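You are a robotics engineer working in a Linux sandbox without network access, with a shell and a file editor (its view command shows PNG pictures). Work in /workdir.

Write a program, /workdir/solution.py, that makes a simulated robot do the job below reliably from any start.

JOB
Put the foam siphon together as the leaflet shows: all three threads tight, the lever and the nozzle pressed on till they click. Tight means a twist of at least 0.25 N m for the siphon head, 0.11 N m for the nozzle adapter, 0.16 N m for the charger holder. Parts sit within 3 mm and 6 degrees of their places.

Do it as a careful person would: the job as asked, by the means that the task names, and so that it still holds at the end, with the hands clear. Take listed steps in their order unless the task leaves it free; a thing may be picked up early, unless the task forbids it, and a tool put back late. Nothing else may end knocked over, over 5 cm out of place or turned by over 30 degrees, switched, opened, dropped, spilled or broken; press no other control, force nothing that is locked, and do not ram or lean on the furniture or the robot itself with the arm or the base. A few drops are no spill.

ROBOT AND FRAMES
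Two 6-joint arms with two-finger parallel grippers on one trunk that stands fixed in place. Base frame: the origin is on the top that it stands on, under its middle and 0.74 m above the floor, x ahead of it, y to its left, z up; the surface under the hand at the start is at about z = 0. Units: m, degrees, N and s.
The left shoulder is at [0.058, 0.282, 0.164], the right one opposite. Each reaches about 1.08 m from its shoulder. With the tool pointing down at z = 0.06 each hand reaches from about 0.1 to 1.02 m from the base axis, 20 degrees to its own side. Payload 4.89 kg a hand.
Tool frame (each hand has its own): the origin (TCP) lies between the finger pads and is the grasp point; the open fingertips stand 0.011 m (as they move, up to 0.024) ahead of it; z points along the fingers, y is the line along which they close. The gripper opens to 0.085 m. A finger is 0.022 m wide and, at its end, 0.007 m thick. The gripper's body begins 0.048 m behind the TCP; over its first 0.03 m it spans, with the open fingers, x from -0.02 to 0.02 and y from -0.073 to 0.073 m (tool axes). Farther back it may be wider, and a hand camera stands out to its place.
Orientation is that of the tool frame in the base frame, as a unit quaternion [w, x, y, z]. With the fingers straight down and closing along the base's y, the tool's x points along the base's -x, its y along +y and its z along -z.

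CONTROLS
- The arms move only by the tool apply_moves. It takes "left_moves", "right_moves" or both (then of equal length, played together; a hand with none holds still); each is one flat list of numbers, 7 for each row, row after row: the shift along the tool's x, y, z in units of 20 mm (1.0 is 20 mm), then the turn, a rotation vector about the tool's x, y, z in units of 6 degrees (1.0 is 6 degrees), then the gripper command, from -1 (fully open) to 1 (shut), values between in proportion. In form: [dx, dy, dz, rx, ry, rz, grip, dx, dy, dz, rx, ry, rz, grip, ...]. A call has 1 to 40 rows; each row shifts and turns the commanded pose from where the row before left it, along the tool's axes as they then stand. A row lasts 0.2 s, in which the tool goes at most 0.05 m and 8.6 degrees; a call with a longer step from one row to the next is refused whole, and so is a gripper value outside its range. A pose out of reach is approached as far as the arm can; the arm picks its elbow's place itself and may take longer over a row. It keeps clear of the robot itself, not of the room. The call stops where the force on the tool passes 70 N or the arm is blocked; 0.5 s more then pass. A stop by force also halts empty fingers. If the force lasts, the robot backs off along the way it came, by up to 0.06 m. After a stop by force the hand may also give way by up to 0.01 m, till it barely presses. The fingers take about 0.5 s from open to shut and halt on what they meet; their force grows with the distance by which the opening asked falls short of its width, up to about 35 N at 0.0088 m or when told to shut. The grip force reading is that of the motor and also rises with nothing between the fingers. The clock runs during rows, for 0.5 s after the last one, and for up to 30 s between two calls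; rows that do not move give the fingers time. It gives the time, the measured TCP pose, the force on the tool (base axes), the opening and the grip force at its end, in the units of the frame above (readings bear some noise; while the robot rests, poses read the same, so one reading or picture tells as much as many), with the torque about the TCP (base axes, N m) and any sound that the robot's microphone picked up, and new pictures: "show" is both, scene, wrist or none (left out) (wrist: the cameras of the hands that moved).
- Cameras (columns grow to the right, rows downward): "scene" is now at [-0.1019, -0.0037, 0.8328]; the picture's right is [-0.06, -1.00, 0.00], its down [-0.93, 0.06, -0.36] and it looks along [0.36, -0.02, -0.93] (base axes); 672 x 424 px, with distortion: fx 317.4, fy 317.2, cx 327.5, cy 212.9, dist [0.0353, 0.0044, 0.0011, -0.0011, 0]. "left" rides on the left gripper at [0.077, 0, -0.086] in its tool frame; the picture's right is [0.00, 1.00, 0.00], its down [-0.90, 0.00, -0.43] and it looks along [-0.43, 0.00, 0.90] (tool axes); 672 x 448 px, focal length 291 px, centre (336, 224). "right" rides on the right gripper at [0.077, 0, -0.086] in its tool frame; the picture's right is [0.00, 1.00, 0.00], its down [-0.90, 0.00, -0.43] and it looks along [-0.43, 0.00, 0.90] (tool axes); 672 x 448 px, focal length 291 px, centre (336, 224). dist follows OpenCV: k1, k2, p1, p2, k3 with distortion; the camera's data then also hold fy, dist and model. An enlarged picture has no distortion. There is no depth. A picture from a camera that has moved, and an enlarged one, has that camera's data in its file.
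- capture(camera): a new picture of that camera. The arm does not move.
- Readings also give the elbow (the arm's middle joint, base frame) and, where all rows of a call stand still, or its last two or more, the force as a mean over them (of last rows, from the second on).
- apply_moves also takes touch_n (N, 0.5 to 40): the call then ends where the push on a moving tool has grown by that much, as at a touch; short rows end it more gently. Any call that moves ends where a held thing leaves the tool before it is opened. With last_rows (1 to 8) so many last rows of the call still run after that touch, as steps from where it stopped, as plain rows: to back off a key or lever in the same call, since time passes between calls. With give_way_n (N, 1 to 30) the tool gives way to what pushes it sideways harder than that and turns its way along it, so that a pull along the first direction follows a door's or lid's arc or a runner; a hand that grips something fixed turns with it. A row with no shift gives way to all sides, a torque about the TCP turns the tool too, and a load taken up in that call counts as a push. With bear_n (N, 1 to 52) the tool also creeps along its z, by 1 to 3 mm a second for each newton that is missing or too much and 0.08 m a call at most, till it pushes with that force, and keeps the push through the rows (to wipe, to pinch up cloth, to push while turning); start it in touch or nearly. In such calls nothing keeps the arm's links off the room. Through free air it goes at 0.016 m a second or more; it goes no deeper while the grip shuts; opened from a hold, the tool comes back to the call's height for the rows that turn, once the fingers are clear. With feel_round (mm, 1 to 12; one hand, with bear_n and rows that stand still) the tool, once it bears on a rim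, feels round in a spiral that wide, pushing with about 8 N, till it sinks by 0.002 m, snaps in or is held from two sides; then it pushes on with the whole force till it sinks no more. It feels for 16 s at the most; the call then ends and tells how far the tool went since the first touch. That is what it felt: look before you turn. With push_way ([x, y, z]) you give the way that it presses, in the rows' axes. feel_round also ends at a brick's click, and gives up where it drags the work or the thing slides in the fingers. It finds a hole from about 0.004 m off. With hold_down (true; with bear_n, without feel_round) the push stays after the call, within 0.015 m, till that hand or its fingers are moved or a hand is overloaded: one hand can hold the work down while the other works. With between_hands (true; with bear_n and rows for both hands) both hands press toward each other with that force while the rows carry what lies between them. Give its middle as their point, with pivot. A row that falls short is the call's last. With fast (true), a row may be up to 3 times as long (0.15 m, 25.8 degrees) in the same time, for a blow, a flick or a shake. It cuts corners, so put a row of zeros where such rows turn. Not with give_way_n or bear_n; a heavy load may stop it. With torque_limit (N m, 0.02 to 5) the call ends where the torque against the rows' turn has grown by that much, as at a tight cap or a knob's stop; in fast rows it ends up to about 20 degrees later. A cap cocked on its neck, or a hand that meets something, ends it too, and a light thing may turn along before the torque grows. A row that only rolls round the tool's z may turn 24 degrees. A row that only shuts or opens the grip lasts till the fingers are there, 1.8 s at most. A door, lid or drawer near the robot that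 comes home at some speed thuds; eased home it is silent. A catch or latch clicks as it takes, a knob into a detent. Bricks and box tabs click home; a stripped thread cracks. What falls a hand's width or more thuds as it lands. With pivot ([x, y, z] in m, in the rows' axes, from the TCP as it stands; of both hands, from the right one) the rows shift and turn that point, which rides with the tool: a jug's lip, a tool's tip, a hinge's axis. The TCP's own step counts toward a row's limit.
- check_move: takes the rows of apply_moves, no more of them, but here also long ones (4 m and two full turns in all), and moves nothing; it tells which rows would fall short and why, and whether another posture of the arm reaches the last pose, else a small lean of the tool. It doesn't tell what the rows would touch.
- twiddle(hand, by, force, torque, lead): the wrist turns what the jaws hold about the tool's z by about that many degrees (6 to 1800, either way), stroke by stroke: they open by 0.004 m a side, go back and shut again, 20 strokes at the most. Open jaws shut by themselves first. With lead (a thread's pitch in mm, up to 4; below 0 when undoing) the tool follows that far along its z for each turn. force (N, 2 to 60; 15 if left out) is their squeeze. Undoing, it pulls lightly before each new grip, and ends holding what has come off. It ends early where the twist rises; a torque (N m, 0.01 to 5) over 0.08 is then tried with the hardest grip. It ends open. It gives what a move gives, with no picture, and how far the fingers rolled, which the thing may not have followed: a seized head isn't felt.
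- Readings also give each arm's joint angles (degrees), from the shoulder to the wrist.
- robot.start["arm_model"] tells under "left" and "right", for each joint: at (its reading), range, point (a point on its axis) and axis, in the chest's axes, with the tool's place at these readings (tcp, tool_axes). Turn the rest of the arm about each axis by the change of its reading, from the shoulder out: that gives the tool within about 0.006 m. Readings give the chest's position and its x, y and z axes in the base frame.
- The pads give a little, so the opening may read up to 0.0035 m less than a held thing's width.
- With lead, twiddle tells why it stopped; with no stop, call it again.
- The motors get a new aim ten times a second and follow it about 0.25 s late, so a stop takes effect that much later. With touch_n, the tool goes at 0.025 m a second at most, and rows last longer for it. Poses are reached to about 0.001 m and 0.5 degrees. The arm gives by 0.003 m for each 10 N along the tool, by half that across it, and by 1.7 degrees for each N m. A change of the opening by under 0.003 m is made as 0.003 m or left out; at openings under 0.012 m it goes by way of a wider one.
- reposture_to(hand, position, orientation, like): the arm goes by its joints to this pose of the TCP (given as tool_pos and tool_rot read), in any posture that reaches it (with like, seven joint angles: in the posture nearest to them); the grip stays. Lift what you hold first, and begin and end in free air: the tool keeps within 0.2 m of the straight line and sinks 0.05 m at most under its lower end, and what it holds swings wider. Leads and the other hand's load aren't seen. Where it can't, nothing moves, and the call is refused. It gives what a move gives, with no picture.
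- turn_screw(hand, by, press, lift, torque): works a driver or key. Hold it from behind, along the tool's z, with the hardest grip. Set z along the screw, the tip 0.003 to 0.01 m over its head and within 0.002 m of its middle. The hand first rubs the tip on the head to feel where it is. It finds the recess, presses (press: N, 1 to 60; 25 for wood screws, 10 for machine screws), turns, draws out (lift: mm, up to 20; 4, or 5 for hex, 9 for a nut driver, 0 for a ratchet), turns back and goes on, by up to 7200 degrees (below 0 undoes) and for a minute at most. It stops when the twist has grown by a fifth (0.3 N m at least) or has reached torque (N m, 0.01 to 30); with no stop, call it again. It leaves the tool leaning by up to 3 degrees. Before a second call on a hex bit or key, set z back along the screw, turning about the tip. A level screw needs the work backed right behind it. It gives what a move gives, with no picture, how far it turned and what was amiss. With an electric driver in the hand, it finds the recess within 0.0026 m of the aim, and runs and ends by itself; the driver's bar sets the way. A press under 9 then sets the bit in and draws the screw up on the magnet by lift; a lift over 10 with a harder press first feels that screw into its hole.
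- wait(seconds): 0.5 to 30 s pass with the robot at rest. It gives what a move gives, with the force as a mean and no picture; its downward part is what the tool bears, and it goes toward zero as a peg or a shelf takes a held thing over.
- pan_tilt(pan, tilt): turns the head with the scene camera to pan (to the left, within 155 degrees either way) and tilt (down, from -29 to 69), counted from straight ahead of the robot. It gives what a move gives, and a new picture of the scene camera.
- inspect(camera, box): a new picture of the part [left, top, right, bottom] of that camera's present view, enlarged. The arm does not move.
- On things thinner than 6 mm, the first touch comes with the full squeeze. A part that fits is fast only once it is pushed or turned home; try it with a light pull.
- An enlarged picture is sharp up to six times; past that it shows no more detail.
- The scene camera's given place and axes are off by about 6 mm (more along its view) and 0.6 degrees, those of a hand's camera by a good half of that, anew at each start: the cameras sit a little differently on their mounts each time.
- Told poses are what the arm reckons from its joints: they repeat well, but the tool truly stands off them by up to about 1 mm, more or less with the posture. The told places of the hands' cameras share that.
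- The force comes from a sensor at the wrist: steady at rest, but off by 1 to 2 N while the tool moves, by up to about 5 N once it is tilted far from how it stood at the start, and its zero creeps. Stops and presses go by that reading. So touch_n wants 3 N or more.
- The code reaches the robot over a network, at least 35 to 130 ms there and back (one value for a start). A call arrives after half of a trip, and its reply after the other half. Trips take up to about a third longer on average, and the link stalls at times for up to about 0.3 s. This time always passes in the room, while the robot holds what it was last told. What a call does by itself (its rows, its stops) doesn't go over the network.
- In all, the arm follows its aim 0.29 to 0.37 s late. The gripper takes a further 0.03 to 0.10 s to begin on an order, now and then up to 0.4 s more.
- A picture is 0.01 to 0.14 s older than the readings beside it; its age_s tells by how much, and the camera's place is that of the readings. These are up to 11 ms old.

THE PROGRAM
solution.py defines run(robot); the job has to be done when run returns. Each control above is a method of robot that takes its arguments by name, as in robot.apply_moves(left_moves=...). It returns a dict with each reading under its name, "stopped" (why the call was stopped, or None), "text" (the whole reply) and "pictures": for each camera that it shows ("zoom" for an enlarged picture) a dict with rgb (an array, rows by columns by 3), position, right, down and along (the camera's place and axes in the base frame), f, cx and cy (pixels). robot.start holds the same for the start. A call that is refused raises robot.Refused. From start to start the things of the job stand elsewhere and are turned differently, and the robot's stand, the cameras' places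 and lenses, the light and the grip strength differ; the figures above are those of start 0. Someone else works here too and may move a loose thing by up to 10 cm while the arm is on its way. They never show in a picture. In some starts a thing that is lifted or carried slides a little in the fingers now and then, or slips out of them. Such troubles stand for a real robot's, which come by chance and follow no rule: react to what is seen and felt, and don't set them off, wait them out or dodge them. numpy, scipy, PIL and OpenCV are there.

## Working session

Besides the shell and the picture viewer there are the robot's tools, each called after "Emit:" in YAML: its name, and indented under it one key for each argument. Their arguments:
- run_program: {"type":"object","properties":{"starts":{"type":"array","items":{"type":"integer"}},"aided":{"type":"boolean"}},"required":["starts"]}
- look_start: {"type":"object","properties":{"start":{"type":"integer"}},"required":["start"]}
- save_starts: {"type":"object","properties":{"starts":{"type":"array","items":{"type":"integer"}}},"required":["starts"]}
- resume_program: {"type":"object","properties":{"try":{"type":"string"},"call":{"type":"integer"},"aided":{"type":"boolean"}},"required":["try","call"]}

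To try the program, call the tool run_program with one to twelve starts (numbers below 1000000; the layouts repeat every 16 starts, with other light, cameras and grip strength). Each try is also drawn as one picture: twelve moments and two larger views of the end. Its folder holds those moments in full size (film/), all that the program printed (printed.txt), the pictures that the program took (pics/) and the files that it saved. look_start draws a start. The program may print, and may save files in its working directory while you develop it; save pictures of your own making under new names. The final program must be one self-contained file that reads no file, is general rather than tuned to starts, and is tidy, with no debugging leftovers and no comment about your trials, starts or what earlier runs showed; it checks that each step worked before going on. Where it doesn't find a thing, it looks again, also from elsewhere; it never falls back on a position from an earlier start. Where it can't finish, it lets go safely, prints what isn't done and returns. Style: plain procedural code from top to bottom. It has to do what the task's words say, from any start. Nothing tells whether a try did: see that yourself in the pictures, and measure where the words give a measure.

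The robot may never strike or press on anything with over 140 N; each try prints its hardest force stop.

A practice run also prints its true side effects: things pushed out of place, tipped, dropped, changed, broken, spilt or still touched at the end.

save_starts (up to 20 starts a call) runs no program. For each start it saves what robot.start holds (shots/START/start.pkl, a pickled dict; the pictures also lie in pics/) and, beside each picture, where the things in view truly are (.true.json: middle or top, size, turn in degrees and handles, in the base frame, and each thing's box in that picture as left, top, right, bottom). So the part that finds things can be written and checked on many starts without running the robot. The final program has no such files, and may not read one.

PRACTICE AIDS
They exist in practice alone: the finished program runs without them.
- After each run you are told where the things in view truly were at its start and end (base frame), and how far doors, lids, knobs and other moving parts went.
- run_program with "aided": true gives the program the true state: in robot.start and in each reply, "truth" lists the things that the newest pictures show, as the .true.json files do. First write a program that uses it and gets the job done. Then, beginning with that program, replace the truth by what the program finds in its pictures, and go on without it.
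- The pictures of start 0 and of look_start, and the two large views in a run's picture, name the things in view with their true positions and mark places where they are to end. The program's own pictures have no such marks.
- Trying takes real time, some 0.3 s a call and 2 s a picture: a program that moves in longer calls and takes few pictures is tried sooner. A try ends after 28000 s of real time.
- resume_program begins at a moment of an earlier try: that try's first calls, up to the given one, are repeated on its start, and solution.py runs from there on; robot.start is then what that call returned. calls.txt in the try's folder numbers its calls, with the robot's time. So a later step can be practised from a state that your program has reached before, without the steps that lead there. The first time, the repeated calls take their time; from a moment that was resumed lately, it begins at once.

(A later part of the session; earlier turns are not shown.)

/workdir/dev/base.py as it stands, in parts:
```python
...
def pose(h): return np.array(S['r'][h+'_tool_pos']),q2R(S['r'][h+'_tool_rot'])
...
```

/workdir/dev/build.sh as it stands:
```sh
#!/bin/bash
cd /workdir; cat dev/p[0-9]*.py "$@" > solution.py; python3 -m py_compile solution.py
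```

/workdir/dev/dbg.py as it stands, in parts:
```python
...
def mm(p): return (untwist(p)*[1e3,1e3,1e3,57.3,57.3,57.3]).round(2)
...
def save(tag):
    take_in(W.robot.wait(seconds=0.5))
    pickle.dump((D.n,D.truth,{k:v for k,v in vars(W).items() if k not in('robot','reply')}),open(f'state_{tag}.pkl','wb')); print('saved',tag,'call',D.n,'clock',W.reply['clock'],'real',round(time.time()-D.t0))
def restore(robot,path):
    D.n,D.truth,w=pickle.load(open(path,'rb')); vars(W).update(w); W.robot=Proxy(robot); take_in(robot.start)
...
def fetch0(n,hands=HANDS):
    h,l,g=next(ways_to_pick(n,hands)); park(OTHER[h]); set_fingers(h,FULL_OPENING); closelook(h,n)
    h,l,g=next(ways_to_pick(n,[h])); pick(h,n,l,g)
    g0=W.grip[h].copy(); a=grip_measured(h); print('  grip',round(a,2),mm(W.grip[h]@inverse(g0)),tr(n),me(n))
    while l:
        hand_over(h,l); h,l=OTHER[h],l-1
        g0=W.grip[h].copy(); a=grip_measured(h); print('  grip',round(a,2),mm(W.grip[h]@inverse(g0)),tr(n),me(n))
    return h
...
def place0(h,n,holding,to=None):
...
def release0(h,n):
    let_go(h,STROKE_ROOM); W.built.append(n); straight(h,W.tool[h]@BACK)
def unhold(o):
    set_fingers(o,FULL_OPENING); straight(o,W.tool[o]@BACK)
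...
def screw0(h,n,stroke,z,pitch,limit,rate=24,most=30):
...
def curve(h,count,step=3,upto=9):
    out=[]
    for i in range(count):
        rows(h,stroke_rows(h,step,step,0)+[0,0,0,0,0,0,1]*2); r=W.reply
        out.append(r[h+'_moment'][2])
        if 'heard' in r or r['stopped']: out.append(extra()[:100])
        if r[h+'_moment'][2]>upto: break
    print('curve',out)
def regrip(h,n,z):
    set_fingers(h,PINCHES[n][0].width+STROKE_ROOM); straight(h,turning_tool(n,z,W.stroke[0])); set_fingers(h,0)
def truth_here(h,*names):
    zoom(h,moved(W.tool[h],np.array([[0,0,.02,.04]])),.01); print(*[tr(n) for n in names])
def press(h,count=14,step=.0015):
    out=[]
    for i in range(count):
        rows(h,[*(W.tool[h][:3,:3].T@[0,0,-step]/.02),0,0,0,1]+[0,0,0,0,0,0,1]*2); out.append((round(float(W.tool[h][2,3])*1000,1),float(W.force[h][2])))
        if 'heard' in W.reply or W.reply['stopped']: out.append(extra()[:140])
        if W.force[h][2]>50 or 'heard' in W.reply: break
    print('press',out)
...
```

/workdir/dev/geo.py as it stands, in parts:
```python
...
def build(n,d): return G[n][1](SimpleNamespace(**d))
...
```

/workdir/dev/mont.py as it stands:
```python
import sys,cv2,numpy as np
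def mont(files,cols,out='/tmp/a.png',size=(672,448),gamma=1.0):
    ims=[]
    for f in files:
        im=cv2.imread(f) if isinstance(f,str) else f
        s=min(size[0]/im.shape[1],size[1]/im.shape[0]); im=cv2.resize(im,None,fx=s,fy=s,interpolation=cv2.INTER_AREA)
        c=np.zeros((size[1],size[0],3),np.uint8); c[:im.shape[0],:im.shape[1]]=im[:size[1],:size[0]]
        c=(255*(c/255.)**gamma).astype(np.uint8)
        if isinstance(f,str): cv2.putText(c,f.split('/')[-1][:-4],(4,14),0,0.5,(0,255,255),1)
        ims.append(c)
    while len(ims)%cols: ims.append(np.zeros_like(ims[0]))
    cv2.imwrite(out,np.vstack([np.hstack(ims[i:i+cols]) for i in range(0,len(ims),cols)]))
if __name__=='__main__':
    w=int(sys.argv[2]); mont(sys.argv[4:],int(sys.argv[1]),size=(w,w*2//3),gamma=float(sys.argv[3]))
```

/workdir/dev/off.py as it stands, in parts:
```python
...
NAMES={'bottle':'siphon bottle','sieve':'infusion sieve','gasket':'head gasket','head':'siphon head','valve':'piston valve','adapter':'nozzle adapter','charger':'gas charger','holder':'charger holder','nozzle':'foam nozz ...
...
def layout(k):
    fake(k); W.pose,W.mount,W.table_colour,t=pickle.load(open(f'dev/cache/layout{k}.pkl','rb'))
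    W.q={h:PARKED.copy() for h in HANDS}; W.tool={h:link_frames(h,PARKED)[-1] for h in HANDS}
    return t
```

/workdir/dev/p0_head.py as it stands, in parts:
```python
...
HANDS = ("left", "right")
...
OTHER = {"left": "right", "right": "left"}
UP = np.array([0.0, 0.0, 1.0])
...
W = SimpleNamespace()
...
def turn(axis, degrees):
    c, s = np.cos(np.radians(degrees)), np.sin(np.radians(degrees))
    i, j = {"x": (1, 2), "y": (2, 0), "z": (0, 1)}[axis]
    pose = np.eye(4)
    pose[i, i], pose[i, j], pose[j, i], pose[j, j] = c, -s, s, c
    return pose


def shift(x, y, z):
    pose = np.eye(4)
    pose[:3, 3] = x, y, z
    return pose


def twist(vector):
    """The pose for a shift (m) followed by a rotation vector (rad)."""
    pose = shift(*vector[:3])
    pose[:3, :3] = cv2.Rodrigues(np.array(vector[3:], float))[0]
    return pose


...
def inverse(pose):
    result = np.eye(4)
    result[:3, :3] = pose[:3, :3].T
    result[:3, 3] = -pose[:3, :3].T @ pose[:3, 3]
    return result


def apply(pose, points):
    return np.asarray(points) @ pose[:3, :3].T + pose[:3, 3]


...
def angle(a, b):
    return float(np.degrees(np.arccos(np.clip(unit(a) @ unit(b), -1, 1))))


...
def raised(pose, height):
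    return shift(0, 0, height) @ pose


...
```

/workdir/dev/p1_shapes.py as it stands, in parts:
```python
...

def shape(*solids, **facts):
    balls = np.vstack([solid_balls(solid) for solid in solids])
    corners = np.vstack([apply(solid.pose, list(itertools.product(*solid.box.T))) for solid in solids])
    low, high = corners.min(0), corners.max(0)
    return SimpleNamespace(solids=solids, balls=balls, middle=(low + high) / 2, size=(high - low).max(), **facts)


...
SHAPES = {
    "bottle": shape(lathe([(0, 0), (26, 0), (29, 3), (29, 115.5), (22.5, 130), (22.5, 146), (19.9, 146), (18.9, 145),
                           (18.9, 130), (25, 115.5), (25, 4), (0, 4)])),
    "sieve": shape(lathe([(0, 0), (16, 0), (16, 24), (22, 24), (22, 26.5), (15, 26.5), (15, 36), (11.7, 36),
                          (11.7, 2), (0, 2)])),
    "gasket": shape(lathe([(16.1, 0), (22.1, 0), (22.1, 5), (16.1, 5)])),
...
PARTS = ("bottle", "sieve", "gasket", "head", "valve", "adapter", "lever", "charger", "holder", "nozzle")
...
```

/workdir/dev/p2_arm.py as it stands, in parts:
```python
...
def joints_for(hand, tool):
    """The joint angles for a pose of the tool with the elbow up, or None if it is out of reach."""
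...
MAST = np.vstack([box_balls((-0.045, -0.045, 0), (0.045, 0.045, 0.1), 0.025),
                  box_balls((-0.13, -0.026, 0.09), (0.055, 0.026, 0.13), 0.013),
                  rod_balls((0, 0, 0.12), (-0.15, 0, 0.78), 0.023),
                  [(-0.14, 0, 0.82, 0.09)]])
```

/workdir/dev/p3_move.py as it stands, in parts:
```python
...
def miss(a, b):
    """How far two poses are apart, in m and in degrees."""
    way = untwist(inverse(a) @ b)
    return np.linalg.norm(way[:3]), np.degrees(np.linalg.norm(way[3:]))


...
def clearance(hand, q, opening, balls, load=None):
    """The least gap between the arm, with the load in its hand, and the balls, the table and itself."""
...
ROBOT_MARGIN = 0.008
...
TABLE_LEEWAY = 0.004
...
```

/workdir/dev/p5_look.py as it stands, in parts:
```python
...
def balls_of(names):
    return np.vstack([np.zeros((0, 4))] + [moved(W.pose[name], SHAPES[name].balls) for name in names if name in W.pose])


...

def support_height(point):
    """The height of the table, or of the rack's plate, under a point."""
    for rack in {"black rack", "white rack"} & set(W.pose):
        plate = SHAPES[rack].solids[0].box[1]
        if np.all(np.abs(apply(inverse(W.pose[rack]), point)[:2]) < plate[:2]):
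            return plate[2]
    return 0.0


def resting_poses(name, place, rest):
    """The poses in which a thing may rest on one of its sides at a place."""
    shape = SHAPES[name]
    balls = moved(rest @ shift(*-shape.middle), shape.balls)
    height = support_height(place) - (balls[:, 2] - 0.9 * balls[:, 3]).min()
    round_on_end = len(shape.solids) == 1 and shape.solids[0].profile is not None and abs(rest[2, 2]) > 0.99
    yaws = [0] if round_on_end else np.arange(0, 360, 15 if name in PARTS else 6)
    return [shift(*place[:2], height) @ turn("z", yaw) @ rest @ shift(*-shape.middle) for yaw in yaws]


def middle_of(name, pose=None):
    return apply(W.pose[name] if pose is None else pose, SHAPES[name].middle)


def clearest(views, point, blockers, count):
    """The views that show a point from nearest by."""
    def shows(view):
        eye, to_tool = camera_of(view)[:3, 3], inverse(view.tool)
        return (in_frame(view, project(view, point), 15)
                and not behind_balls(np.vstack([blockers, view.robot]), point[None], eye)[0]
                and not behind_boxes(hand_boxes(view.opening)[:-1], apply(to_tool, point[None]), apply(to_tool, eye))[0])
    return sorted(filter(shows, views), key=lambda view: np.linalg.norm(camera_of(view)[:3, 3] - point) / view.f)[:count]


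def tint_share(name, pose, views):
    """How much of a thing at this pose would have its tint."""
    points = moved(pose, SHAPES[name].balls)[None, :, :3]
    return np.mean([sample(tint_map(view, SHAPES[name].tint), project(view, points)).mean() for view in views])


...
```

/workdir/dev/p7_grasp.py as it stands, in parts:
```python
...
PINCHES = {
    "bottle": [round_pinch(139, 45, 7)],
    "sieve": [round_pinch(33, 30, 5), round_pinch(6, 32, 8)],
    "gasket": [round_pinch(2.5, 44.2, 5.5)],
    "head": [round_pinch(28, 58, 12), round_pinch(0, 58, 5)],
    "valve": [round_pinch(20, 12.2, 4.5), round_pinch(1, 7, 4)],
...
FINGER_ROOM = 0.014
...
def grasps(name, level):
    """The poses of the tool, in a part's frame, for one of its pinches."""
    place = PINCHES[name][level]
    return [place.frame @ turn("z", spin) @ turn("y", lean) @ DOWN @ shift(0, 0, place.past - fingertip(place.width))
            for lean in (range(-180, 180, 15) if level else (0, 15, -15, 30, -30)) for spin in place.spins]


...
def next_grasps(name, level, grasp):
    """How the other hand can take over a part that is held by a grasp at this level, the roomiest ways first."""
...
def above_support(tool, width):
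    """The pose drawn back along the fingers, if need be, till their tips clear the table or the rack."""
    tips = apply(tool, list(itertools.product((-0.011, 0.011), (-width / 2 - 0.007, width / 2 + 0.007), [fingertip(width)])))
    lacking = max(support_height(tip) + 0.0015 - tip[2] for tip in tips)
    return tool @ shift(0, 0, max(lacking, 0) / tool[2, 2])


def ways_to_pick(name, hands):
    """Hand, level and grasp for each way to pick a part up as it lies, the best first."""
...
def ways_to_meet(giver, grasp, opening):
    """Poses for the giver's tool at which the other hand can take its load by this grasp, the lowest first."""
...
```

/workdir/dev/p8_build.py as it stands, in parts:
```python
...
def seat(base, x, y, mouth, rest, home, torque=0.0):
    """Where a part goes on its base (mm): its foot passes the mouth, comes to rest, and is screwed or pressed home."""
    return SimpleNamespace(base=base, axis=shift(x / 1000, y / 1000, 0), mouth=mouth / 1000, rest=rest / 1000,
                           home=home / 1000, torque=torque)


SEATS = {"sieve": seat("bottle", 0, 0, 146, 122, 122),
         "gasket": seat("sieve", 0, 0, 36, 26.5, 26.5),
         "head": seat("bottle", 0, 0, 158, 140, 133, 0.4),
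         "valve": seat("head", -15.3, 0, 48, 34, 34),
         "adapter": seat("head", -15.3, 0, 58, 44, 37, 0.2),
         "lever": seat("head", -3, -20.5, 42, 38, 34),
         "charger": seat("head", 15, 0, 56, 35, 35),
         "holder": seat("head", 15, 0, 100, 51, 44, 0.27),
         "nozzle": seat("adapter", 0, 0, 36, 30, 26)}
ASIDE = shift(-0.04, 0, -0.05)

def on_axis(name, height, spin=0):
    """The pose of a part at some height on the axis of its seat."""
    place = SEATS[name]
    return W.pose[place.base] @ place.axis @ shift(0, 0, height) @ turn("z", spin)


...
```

```bash
cd /workdir
cat > dev/t1.py <<'E'
def run1(robot):
    restore(robot,'/workdir/runs/034_start0/state_holder_touch.pkl')
    n='holder'; h='left'
    z=screw0(h,n,W.stroke,.052,.0015,.1,most=20); truth_here(h,n,'head')
    save('holder_touch'); regrip(h,n,z); curve(h,24,4); truth_here(h,n,'head')
    W.pose[n]=on_axis(n,z); release0(h,n); unhold('right'); save('holder')
    n='nozzle'; h=fetch0(n); save('nozzle_held')
    place0(h,n,True,.02); truth_here(h,n,'head'); save('nozzle_in'); press(h); truth_here(h,n,'head'); print(mm(inverse(on_axis(n,0))@W.pose[n]))
E
dev/build.sh dev/dbg.py dev/t1.py
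```

```text
(no output)
```

Emit:
resume_program:
  try: "034_start0"
  call: 541
  aided: true

```text
start 0: the program crashed; ended at 1089 s after 70 calls; force stops 0; side effects: none; picture: runs/035_start0/film.png
truly, at the start (base frame, m): siphon bottle middle [0.295, 0.043, 0.073], turned -170.0 degrees; infusion sieve middle [0.38, 0.203, 0.018], turned -84.0 degrees; head gasket middle [0.24, 0.15, 0.023], turned 90.0 degrees; piston valve middle [0.178, 0.19, 0.012], turned 179.0 degrees; gas charger middle [0.144, -0.162, 0.033], turned 38.0 degrees; siphon head middle [0.087, 0.148, 0.028], turned 38.0 degrees; nozzle adapter middle [0.205, -0.216, 0.011], turned 28.0 degrees; siphon lever middle [0.406, 0.116, 0.008], turned -36.0 degrees; charger holder middle [0.161, 0.053, 0.015], turned -117.0 degrees; foam nozzle middle [0.111, -0.018, 0.008], turned 63.0 degrees; siphon leaflet middle [0.587, 0.032, 0.133], turned -90.0 degrees; gun valve middle [0.347, -0.401, 0.029], turned 90.0 degrees
truly, at the end (base frame, m): siphon bottle middle [0.295, 0.045, 0.073], turned -175.0 degrees; head gasket middle [0.24, 0.15, 0.022], turned 90.0 degrees; gas charger middle [0.28, 0.041, 0.199], turned 71.0 degrees; siphon head middle [0.295, 0.045, 0.161], turned -168.0 degrees; nozzle adapter middle [0.31, 0.048, 0.188], turned -29.0 degrees; siphon lever middle [0.29, 0.083, 0.168], turned -168.0 degrees; charger holder middle [0.28, 0.041, 0.209], turned 57.0 degrees; foam nozzle middle [0.111, -0.018, 0.008], turned 63.0 degrees; charger rack middle [0.32, -0.138, 0.019], turned -123.0 degrees; sieve rack middle [0.28, 0.195, 0.017], turned -90.0 degrees; siphon leaflet middle [0.587, 0.032, 0.133], turned -90.0 degrees
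[546] s0 180 z51.2 m0=-0.02 left p=[280.8  40.6 248.9] F=[-0.3, -1.6, 1.0] M=[-0.12, 0.04, 0.02] o=30.0 g=34.3 
[550] s1 360 z50.5 m0=-0.03 left p=[280.4  40.1 248. ] F=[-0.3, 0.5, 3.3] M=[-0.07, 0.01, 0.02] o=30.0 g=34.9 
[554] s2 541 z49.7 m0=-0.02 left p=[280.8  40.7 246.8] F=[-0.4, -0.9, 0.9] M=[-0.03, 0.01, 0.01] o=30.0 g=35.1 
[558] s3 720 z49.0 m0=0.01 left p=[280.5  40.2 246. ] F=[-0.1, -0.2, 0.9] M=[0.09, 0.01, 0.01] o=30.0 g=34.9 
[562] s4 900 z48.2 m0=-0.02 left p=[280.5  40.  245. ] F=[0.0, -0.1, 0.7] M=[0.0, -0.02, 0.01] o=30.0 g=34.5 
[566] s5 1080 z47.5 m0=-0.03 left p=[281.1  40.1 244.3] F=[-0.1, -0.9, 1.1] M=[0.02, -0.03, 0.0] o=30.0 g=34.3 
[570] s6 1260 z46.8 m0=-0.02 left p=[280.7  40.2 243.9] F=[0.0, 0.4, 0.9] M=[-0.05, 0.0, 0.02] o=30.0 g=35.3 
[574] s7 1378 z46.3 m0=-0.03 left p=[280.5  40.3 243.2] F=[-0.3, 0.0, 0.6] M=[-0.08, -0.04, -0.23] o=29.6 g=34.6 stopped in row 6 (left hand): the torque grew by the amount asked; the commanded pose is now the measured one
holder@576: [280.  40. 209.] z[179. 239.] yaw76.0 tilt0 head@576: [295.  45. 161.] z[133. 189.] yaw-163.0 tilt0
saved holder_touch call 577 clock 1041.2 real 357
curve [0.23, 0.25, 0.21, 0.46, 0.44, 0.39, 0.37, 0.29, 0.22, 0.21, 0.34, 0.52, 0.37, 0.36, 0.31, 0.23, 0.19, 0.17, 0.44, 0.51, 0.43, 0.39, 0.32, 0.26]
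holder@606: [281.  41. 210.] z[179. 240.] yaw56.0 tilt0 head@606: [295.  44. 161.] z[133. 189.] yaw-169.0 tilt0
saved holder call 611 clock 1089.0 real 457
Traceback (most recent call last):
  File "solution.py", line 1401, in run
    try: run1(robot)
         ~~~~^^^^^^^
  File "solution.py", line 1431, in run1
    n='nozzle'; h=fetch0(n); save('nozzle_held')
                  ~~~~~~^^^
  File "solution.py", line 1347, in fetch0
    h,l,g=next(ways_to_pick(n,hands)); park(OTHER[h]); set_fingers(h,FULL_OPENING); closelook(h,n)
          ~~~~^^^^^^^^^^^^^^^^^^^^^^^
StopIteration
```

```bash
cd /workdir; cut -c1-190 runs/035_start0/printed.txt | head -24
```

```text
[546] s0 180 z51.2 m0=-0.02 left p=[280.8  40.6 248.9] F=[-0.3, -1.6, 1.0] M=[-0.12, 0.04, 0.02] o=30.0 g=34.3 
[550] s1 360 z50.5 m0=-0.03 left p=[280.4  40.1 248. ] F=[-0.3, 0.5, 3.3] M=[-0.07, 0.01, 0.02] o=30.0 g=34.9 
[554] s2 541 z49.7 m0=-0.02 left p=[280.8  40.7 246.8] F=[-0.4, -0.9, 0.9] M=[-0.03, 0.01, 0.01] o=30.0 g=35.1 
[558] s3 720 z49.0 m0=0.01 left p=[280.5  40.2 246. ] F=[-0.1, -0.2, 0.9] M=[0.09, 0.01, 0.01] o=30.0 g=34.9 
[562] s4 900 z48.2 m0=-0.02 left p=[280.5  40.  245. ] F=[0.0, -0.1, 0.7] M=[0.0, -0.02, 0.01] o=30.0 g=34.5 
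[566] s5 1080 z47.5 m0=-0.03 left p=[281.1  40.1 244.3] F=[-0.1, -0.9, 1.1] M=[0.02, -0.03, 0.0] o=30.0 g=34.3 
[570] s6 1260 z46.8 m0=-0.02 left p=[280.7  40.2 243.9] F=[0.0, 0.4, 0.9] M=[-0.05, 0.0, 0.02] o=30.0 g=35.3 
[574] s7 1378 z46.3 m0=-0.03 left p=[280.5  40.3 243.2] F=[-0.3, 0.0, 0.6] M=[-0.08, -0.04, -0.23] o=29.6 g=34.6 stopped in row 6 (left hand): the torque grew by the amount asked; the comman
holder@576: [280.  40. 209.] z[179. 239.] yaw76.0 tilt0 head@576: [295.  45. 161.] z[133. 189.] yaw-163.0 tilt0
saved holder_touch call 577 clock 1041.2 real 357
curve [0.23, 0.25, 0.21, 0.46, 0.44, 0.39, 0.37, 0.29, 0.22, 0.21, 0.34, 0.52, 0.37, 0.36, 0.31, 0.23, 0.19, 0.17, 0.44, 0.51, 0.43, 0.39, 0.32, 0.26]
holder@606: [281.  41. 210.] z[179. 240.] yaw56.0 tilt0 head@606: [295.  44. 161.] z[133. 189.] yaw-169.0 tilt0
saved holder call 611 clock 1089.0 real 457
Traceback (most recent call last):
  File "solution.py", line 1401, in run
    try: run1(robot)
         ~~~~^^^^^^^
  File "solution.py", line 1431, in run1
    n='nozzle'; h=fetch0(n); save('nozzle_held')
                  ~~~~~~^^^
```

```bash
cd /workdir
python3 - <<'E'
s=open('dev/p1_shapes.py').read()
s=s.replace('''    corners = np.vstack([apply(solid.pose, list(itertools.product(*solid.box.T))) for solid in solids])
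    low, high = corners.min(0), corners.max(0)
    return SimpleNamespace(solids=solids, balls=balls, middle=(low + high) / 2, size=(high - low).max(), **facts)''','''    corners = np.vstack([apply(solid.pose, solid_corners(solid)) for solid in solids])
    low, high = corners.min(0), corners.max(0)
    return SimpleNamespace(solids=solids, balls=balls, corners=corners, middle=(low + high) / 2, size=(high - low).max())''')
s=s.replace('''def shape(*solids, **facts):''','''def solid_corners(solid):
    if solid.profile is None:
        return list(itertools.product(*solid.box.T))
    return [(r * np.cos(a), r * np.sin(a), z) for r, z in solid.profile for a in np.radians(range(0, 360, 15))]


def shape(*solids):''')
open('dev/p1_shapes.py','w').write(s)
s=open('dev/p5_look.py').read()
old=s[s.index('def support_height'):s.index('def middle_of')]
new='''def support_height(point):
    """The height of the table, or of the rack's plate, under a point."""
    for rack in {"black rack", "white rack"} & set(W.pose):
        plate = SHAPES[rack].solids[0].box[1]
        if np.all(np.abs(apply(inverse(W.pose[rack]), point)[:2]) < plate[:2]):
            return plate[2]
    return 0.0


def set_down(name, pose):
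    """The pose raised or lowered till the thing touches what is under it."""
    under = support_height(middle_of(name, pose))
    if name == "gasket" and "black rack" in W.pose and abs(pose[2, 2]) > 0.98:
        pedestal = W.pose["black rack"] @ SHAPES["black rack"].solids[3].pose
        under = 0.02 if np.linalg.norm(pedestal[:2, 3] - pose[:2, 3]) < 0.016 else under
    return raised(pose, under - apply(pose, SHAPES[name].corners)[:, 2].min())


def settled(name, pose):
    """A measured pose made exact, if it is all but one in which the thing rests."""
    middle = middle_of(name, pose)
    for rest in SHAPES[name].rests:
        up = pose[:3, :3] @ rest[2, :3]
        if angle(up, UP) < 3.5:
            level = set_down(name, shift(*middle) @ twist(np.r_[0, 0, 0, np.cross(up, UP)]) @ shift(*-middle) @ pose)
            return level if abs(middle_of(name, level)[2] - middle[2]) < 0.003 else pose
    return pose


def resting_poses(name, place, rest):
    """The poses in which a thing may rest on one of its sides at a place."""
    shape = SHAPES[name]
    round_on_end = len(shape.solids) == 1 and shape.solids[0].profile is not None and abs(rest[2, 2]) > 0.99
    yaws = [0] if round_on_end else np.arange(0, 360, 15 if name in PARTS else 6)
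    return [set_down(name, shift(*place) @ turn("z", yaw) @ rest @ shift(*-shape.middle)) for yaw in yaws]


'''
s=s.replace(old,new); open('dev/p5_look.py','w').write(s)
s=open('dev/p8_build.py').read()
old=s[s.index('SEATS = {'):s.index('ASIDE =')]
new='''SEATS = {"sieve": seat("bottle", 0, 0, 146, 122, 122),
         "gasket": seat("sieve", 0, 0, 36, 26.5, 26.5),
         "head": seat("bottle", 0, 0, 158, 140, 133, 0.4),
         "valve": seat("head", -15.3, 0, 48, 34, 34),
         "adapter": seat("head", -15.3, 0, 58, 41.5, 37, 0.2),
         "lever": seat("head", -3, -20.5, 42, 35.2, 34),
         "charger": seat("head", 15, 0, 56, 34, 34),
         "holder": seat("head", 15, 0, 100, 52, 46, 0.27),
         "nozzle": seat("adapter", 0, 0, 36, 28, 26)}
'''
s=s.replace(old,new); open('dev/p8_build.py','w').write(s)
E
cat > /tmp/feas.py <<'E'
exec(open('/workdir/dev/off.py').read())
import sys
def st(*a): pass
for k in map(int,sys.argv[1:]):
    t=layout(k); out=[]
    for n in PARTS:
        p=W.pose[n]; d=np.array(t[NAMES[n]]['centre'] if NAMES[n] in t else t[n]['centre'])-middle_of(n) if 0 else 0
        up=min(angle(p[:3,:3]@r[2,:3],UP) for r in SHAPES[n].rests)
        for r in SHAPES[n].rests:
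            u=p[:3,:3]@r[2,:3]
            if angle(u,UP)<8:
                m=middle_of(n); W.pose[n]=set_down(n,shift(*m)@twist(np.r_[0,0,0,np.cross(u,UP)])@shift(*-m)@p)
    W.built=['bottle']
    for n in PARTS[1:]:
        t0=time.time(); w=next(ways_to_pick(n,HANDS),None)
        if w is None: out.append(f'{n}:NONE@{(middle_of(n)*1000).round()}')
        else:
            h,l,g=w; lean=angle((W.pose[n]@g)[:3,2],-UP); s=f'{n}:{h[0]}{l}/{lean:.0f}'
            W.held[h]=n; W.grip[h]=inverse(g)
            while l:
                ok=None
                for g2 in next_grasps(n,l,inverse(W.grip[h]))[:8]:
                    ok=next(ways_to_meet(h,g2,PINCHES[n][l-1].width+FINGER_ROOM),None)
                    if ok is not None: break
                if ok is None: s+=' NOMEET'; break
                W.held[h]=None; h=OTHER[h]; l-=1; W.held[h]=n; W.grip[h]=inverse(g2); s+=f'>{angle(g2[:3,2],-UP):.0f}'
            W.held[h]=None; out.append(s+(f' {time.time()-t0:.0f}s' if time.time()-t0>4 else ''))
        W.pose[n]=on_axis(n,SEATS[n].home); W.built.append(n)
    print(k,' '.join(out),flush=True)
E
export OMP_NUM_THREADS=1; (python3 /tmp/feas.py 0 1 2 3 4 5 6 7 > /tmp/f1 2>&1 &  python3 /tmp/feas.py 8 9 10 11 12 13 14 15 > /tmp/f2 2>&1; wait); cat /tmp/f1 /tmp/f2
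```

```text
0 sieve:r0/0 gasket:r0/0 head:r0/0 valve:r0/0 adapter:l1/6>0 lever:r1/0>0 charger:l0/0 holder:l1/0>0 nozzle:NONE@[111. -19.   8.]
1 sieve:r0/0 gasket:r0/0 head:l0/15 valve:r0/0 adapter:NONE@[50. 72.  7.] lever:l2/6>99>0 charger:r0/0 holder:r1/0>0 nozzle:l1/0>0
2 sieve:r0/0 gasket:r0/0 head:r0/0 valve:l0/0 adapter:NONE@[ 88. -35.  10.] lever:r1/0>0 charger:r0/0 holder:l1/45>0 nozzle:r1/0>0
3 sieve:r0/15 gasket:r0/0 head:r0/0 valve:l0/24 adapter:l1/0>0 lever:l1/15>30 charger:r0/0 holder:r1/0>0 nozzle:r1/0>0
4 sieve:l0/0 gasket:r0/0 head:r0/0 valve:r0/15 adapter:l1/9 NOMEET 5s lever:l1/0>0 charger:l0/0 holder:l1/30>0 nozzle:r1/0>0
5 sieve:r0/0 gasket:r0/0 head:r0/0 valve:r0/0 adapter:l1/6>0 lever:l1/15>30 charger:l0/0 holder:l1/0>0 nozzle:l0/43
6 sieve:r0/0 gasket:r0/0 head:r0/15 valve:r0/4 adapter:l1/0>0 lever:l1/0>0 charger:r0/15 holder:r1/0>0 nozzle:r1/8>15
7 sieve:r0/0 gasket:r0/0 head:r0/6 valve:r0/0 adapter:l1/1>0 lever:r1/0>0 charger:r0/0 holder:r1/0>0 nozzle:NONE@[321. -21.   8.]
8 sieve:l0/0 gasket:r0/0 head:r0/0 valve:r0/0 adapter:NONE@[ 66. -69.  10.] lever:l1/0>0 charger:r0/0 holder:l1/0>0 nozzle:NONE@[381. -80.   7.]
9 sieve:l0/15 gasket:r0/0 head:l0/0 valve:r0/0 adapter:l1/7>0 lever:l1/0>0 charger:l0/0 holder:r1/15>0 nozzle:r1/0>0
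10 sieve:r0/0 gasket:r0/0 head:r0/0 valve:l0/0 adapter:r1/8>0 lever:r1/0>0 charger:r0/0 holder:r1/0>0 nozzle:r1/9>0
11 sieve:r0/0 gasket:r0/0 head:r0/0 valve:r0/0 adapter:NONE@[ 473. -195.   10.] lever:r1/15>30 charger:l0/0 holder:l1/0>0 nozzle:r1/0>0
12 sieve:l0/15 gasket:r0/0 head:r0/0 valve:r0/0 adapter:l1/5>0 lever:NONE@[415.  98.   2.] charger:r0/0 holder:r1/0>0 nozzle:l1/0>0
13 sieve:r0/0 gasket:r0/0 head:l0/0 valve:r0/0 adapter:r1/5>0 lever:NONE@[138. 168.   8.] charger:l0/0 holder:l1/45>0 nozzle:r1/0>0
14 sieve:r0/4 gasket:r0/0 head:r0/0 valve:r0/0 adapter:l1/14>0 lever:l1/0>0 charger:r0/0 holder:l1/7>0 nozzle:l1/0>0
15 sieve:r0/0 gasket:r0/0 head:r0/0 valve:r0/0 adapter:l1/5>0 lever:NONE@[304.  30.   8.] charger:l0/0 holder:NONE@[ 269. -167.   23.] nozzle:NONE@[403. -79.   9.]
```

```bash
cd /workdir; cat > /tmp/why.py <<'E'
exec(open('/workdir/dev/off.py').read())
def snap():
    for n in PARTS:
        p=W.pose[n]
        for r in SHAPES[n].rests:
            u=p[:3,:3]@r[2,:3]
            if angle(u,UP)<8:
                m=middle_of(n); W.pose[n]=set_down(n,shift(*m)@twist(np.r_[0,0,0,np.cross(u,UP)])@shift(*-m)@p)
for k,name in [(0,'nozzle'),(1,'adapter'),(2,'adapter'),(7,'nozzle'),(8,'adapter'),(8,'nozzle'),(11,'adapter'),(12,'lever'),(13,'lever'),(15,'lever'),(15,'holder'),(15,'nozzle')]:
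    t=layout(k); snap(); W.built=['bottle']
    for n in PARTS[1:PARTS.index(name)]: W.pose[n]=on_axis(n,SEATS[n].home); W.built.append(n)
    pose=W.pose[name]; T=t[name] if name in t else t[NAMES[name]]
    print(k,name,(middle_of(name)*1000).round(),'axis',pose[:3,2].round(2),'true',T['centre'],T['tilt'],'bottle',(W.pose['bottle'][:2,3]*1000).round())
    res=[]
    for level,place in enumerate(PINCHES[name]):
        for g in grasps(name,level):
            tool=pose@g; lean=angle(tool[:3,2],-UP)
            if lean>62 or abs(tool[2,1])>.14: continue
            tl=above_support(tool,place.width); db=miss(tl,tool)[0]
            for h in HANDS:
                q=joints_for(h,tl)
                if q is None: continue
                sets={m:balls_of([m]) for m in W.pose if m!=name}; sets['mast']=MAST+(0,0,0,ROBOT_MARGIN); sets['own']=balls_of([name])-(0,0,0,.003)
                sets={m:b-(0,0,TABLE_LEEWAY*m.endswith('rack'),0) for m,b in sets.items() if np.linalg.norm(b[:,:2]-tl[:2,3],axis=1).min()<.3}
                sets['self']=np.array([[2,2,2,.01]])
                gaps={m:clearance(h,q,place.width+FINGER_ROOM,b) for m,b in sets.items()}; m=min(gaps,key=lambda m:gaps[m]-1e-6*(m=='self'))
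                res.append((round(gaps[m]*1000,1),m,h[0],level,round(lean),round(db*1000,1),len(next_grasps(name,level,inverse(pose)@tl)) if level else -1))
    res=[r for r in res if r[-1]]; res.sort(reverse=True); print('   ',[tuple(float(x) if isinstance(x,np.floating) else x for x in r) for r in res[:4]])
E
export OMP_NUM_THREADS=1; python3 /tmp/why.py
```

```text
0 nozzle [111. -19.   8.] axis [ 0.46  0.89 -0.  ] true [0.111, -0.018, 0.008] 90 bottle [295.  43.]
    [(-8.5, 'mast', 'l', 1, 60, 12.5, 40), (-14.8, 'mast', 'r', 1, 15, 2.4, 8), (-14.8, 'mast', 'l', 1, 15, 2.4, 8), (-14.8, 'mast', 'l', 1, 15, 2.4, 8)]
1 adapter [50. 72.  7.] axis [0.97 0.12 0.21] true [0.055, 0.072, 0.011] 90 bottle [324. 107.]
    [(-4.6, 'mast', 'r', 0, 48, 10.7, -1), (-4.6, 'mast', 'r', 0, 48, 10.7, -1), (-4.6, 'mast', 'l', 0, 48, 10.7, -1), (-4.6, 'mast', 'l', 0, 48, 10.7, -1)]
2 adapter [ 88. -35.  10.] axis [0.11 0.99 0.  ] true [0.088, -0.035, 0.011] 90 bottle [308.  15.]
    [(-6.0, 'holder', 'l', 1, 60, 8.3, 40), (-6.0, 'holder', 'l', 1, 45, 5.4, 76), (-6.0, 'holder', 'l', 1, 45, 5.4, 76), (-6.4, 'mast', 'l', 1, 30, 3.1, 66)]
7 nozzle [321. -21.   8.] axis [0.99 0.13 0.  ] true [0.322, -0.021, 0.008] 90 bottle [272.  55.]
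    [(-0.9, 'bottle', 'r', 1, 15, 2.4, 8), (-0.9, 'bottle', 'r', 1, 15, 2.4, 8), (-3.1, 'holder', 'l', 1, 15, 2.4, 8), (-3.1, 'holder', 'l', 1, 15, 2.4, 8)]
8 adapter [ 66. -69.  10.] axis [-0.04 -1.    0.  ] true [0.065, -0.068, 0.011] 90 bottle [307. -49.]
    [(-12.1, 'mast', 'l', 0, 60, 7.2, -1), (-19.8, 'mast', 'r', 1, 15, 0.7, 6), (-19.8, 'mast', 'l', 1, 15, 0.7, 6), (-32.2, 'mast', 'r', 1, 0, 0.0, 26)]
8 nozzle [381. -80.   7.] axis [ 0.14 -0.99  0.07] true [0.38, -0.081, 0.008] 90 bottle [307. -49.]
    [(5.6, 'self', 'r', 0, 56, 14.6, -1), (5.6, 'self', 'l', 0, 56, 14.6, -1), (-6.3, 'bottle', 'r', 1, 12, 4.1, 12), (-6.3, 'bottle', 'r', 1, 12, 4.1, 12)]
11 adapter [ 473. -195.   10.] axis [-0.96 -0.27  0.02] true [0.474, -0.195, 0.011] 90 bottle [ 138. -141.]
    [(-4.8, 'bottle', 'l', 0, 59, 8.4, -1), (-6.2, 'leaflet', 'l', 1, 14, 1.6, 6), (-6.2, 'leaflet', 'l', 1, 3, 0.0, 26), (-9.7, 'leaflet', 'r', 1, 61, 10.6, 40)]
12 lever [415.  98.   2.] axis [0.99 0.1  0.07] true [0.416, 0.098, 0.008] 90 bottle [ 60. 124.]
    []
13 lever [138. 168.   8.] axis [0.38 0.93 0.  ] true [0.139, 0.168, 0.008] 90 bottle [116.  83.]
    [(-0.4, 'bottle', 'r', 1, 15, 2.7, 4), (-0.4, 'bottle', 'r', 1, 15, 2.7, 4), (-0.4, 'bottle', 'l', 1, 15, 2.7, 4), (-0.4, 'bottle', 'l', 1, 15, 2.7, 4)]
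15 lever [304.  30.   8.] axis [ 0.86 -0.52 -0.  ] true [0.304, 0.031, 0.008] 90 bottle [392.  75.]
    [(1.2, 'black rack', 'r', 1, 60, 12.6, 8), (0.5, 'bottle', 'r', 1, 15, 2.7, 4), (0.5, 'bottle', 'r', 1, 15, 2.7, 4), (0.5, 'bottle', 'l', 1, 15, 2.7, 4)]
15 holder [ 269. -167.   23.] axis [-0.15 -0.99  0.  ] true [0.268, -0.166, 0.023] 90 bottle [392.  75.]
    [(6.4, 'mast', 'l', 0, 60, 2.1, -1), (-0.5, 'white rack', 'r', 1, 60, 2.1, 40), (-0.5, 'white rack', 'r', 1, 45, 1.9, 84), (-0.5, 'white rack', 'r', 1, 45, 1.9, 84)]
15 nozzle [403. -79.   9.] axis [ 0.   -1.   -0.03] true [0.403, -0.078, 0.008] 90 bottle [392.  75.]
    [(-4.0, 'leaflet', 'r', 1, 2, 0.0, 54), (-4.0, 'leaflet', 'r', 1, 2, 0.0, 54), (-4.1, 'leaflet', 'r', 1, 13, 0.0, 78), (-4.1, 'leaflet', 'l', 1, 13, 0.0, 78)]
```

```bash
cd /workdir; for d in runs/008_start* runs/009_start*; do echo $d $(stat -c '%y' $d/solution.py | cut -c12-19) $(stat -c '%y' $d/printed.txt | cut -c12-19) $(stat -c '%y' $d/film.png | cut -c12-19) $(ls -t $d/pics/*.png | tail -1 | xargs stat -c '%y' | cut -c12-19); done
```

```text
runs/008_start0 02:20:07 02:20:40 00:00:00 00:00:00
runs/008_start1 02:20:15 02:20:47 00:00:00 00:00:00
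runs/008_start2 02:20:07 02:20:44 00:00:00 00:00:00
runs/008_start3 02:20:15 02:20:48 00:00:00 00:00:00
runs/008_start4 02:20:14 02:20:49 00:00:00 00:00:00
runs/008_start5 02:20:07 02:20:42 00:00:00 00:00:00
runs/008_start6 02:20:16 02:20:50 00:00:00 00:00:00
runs/008_start7 02:20:07 02:20:40 00:00:00 00:00:00
runs/009_start10 02:22:05 02:22:05 00:00:00 00:00:00
runs/009_start11 02:22:04 02:22:04 00:00:00 00:00:00
runs/009_start12 02:22:04 02:22:04 00:00:00 00:00:00
runs/009_start13 02:21:56 02:21:57 00:00:00 00:00:00
runs/009_start14 02:21:57 02:21:57 00:00:00 00:00:00
runs/009_start15 02:22:04 02:22:05 00:00:00 00:00:00
runs/009_start8 02:21:56 02:21:57 00:00:00 00:00:00
runs/009_start9 02:21:57 02:21:57 00:00:00 00:00:00
```

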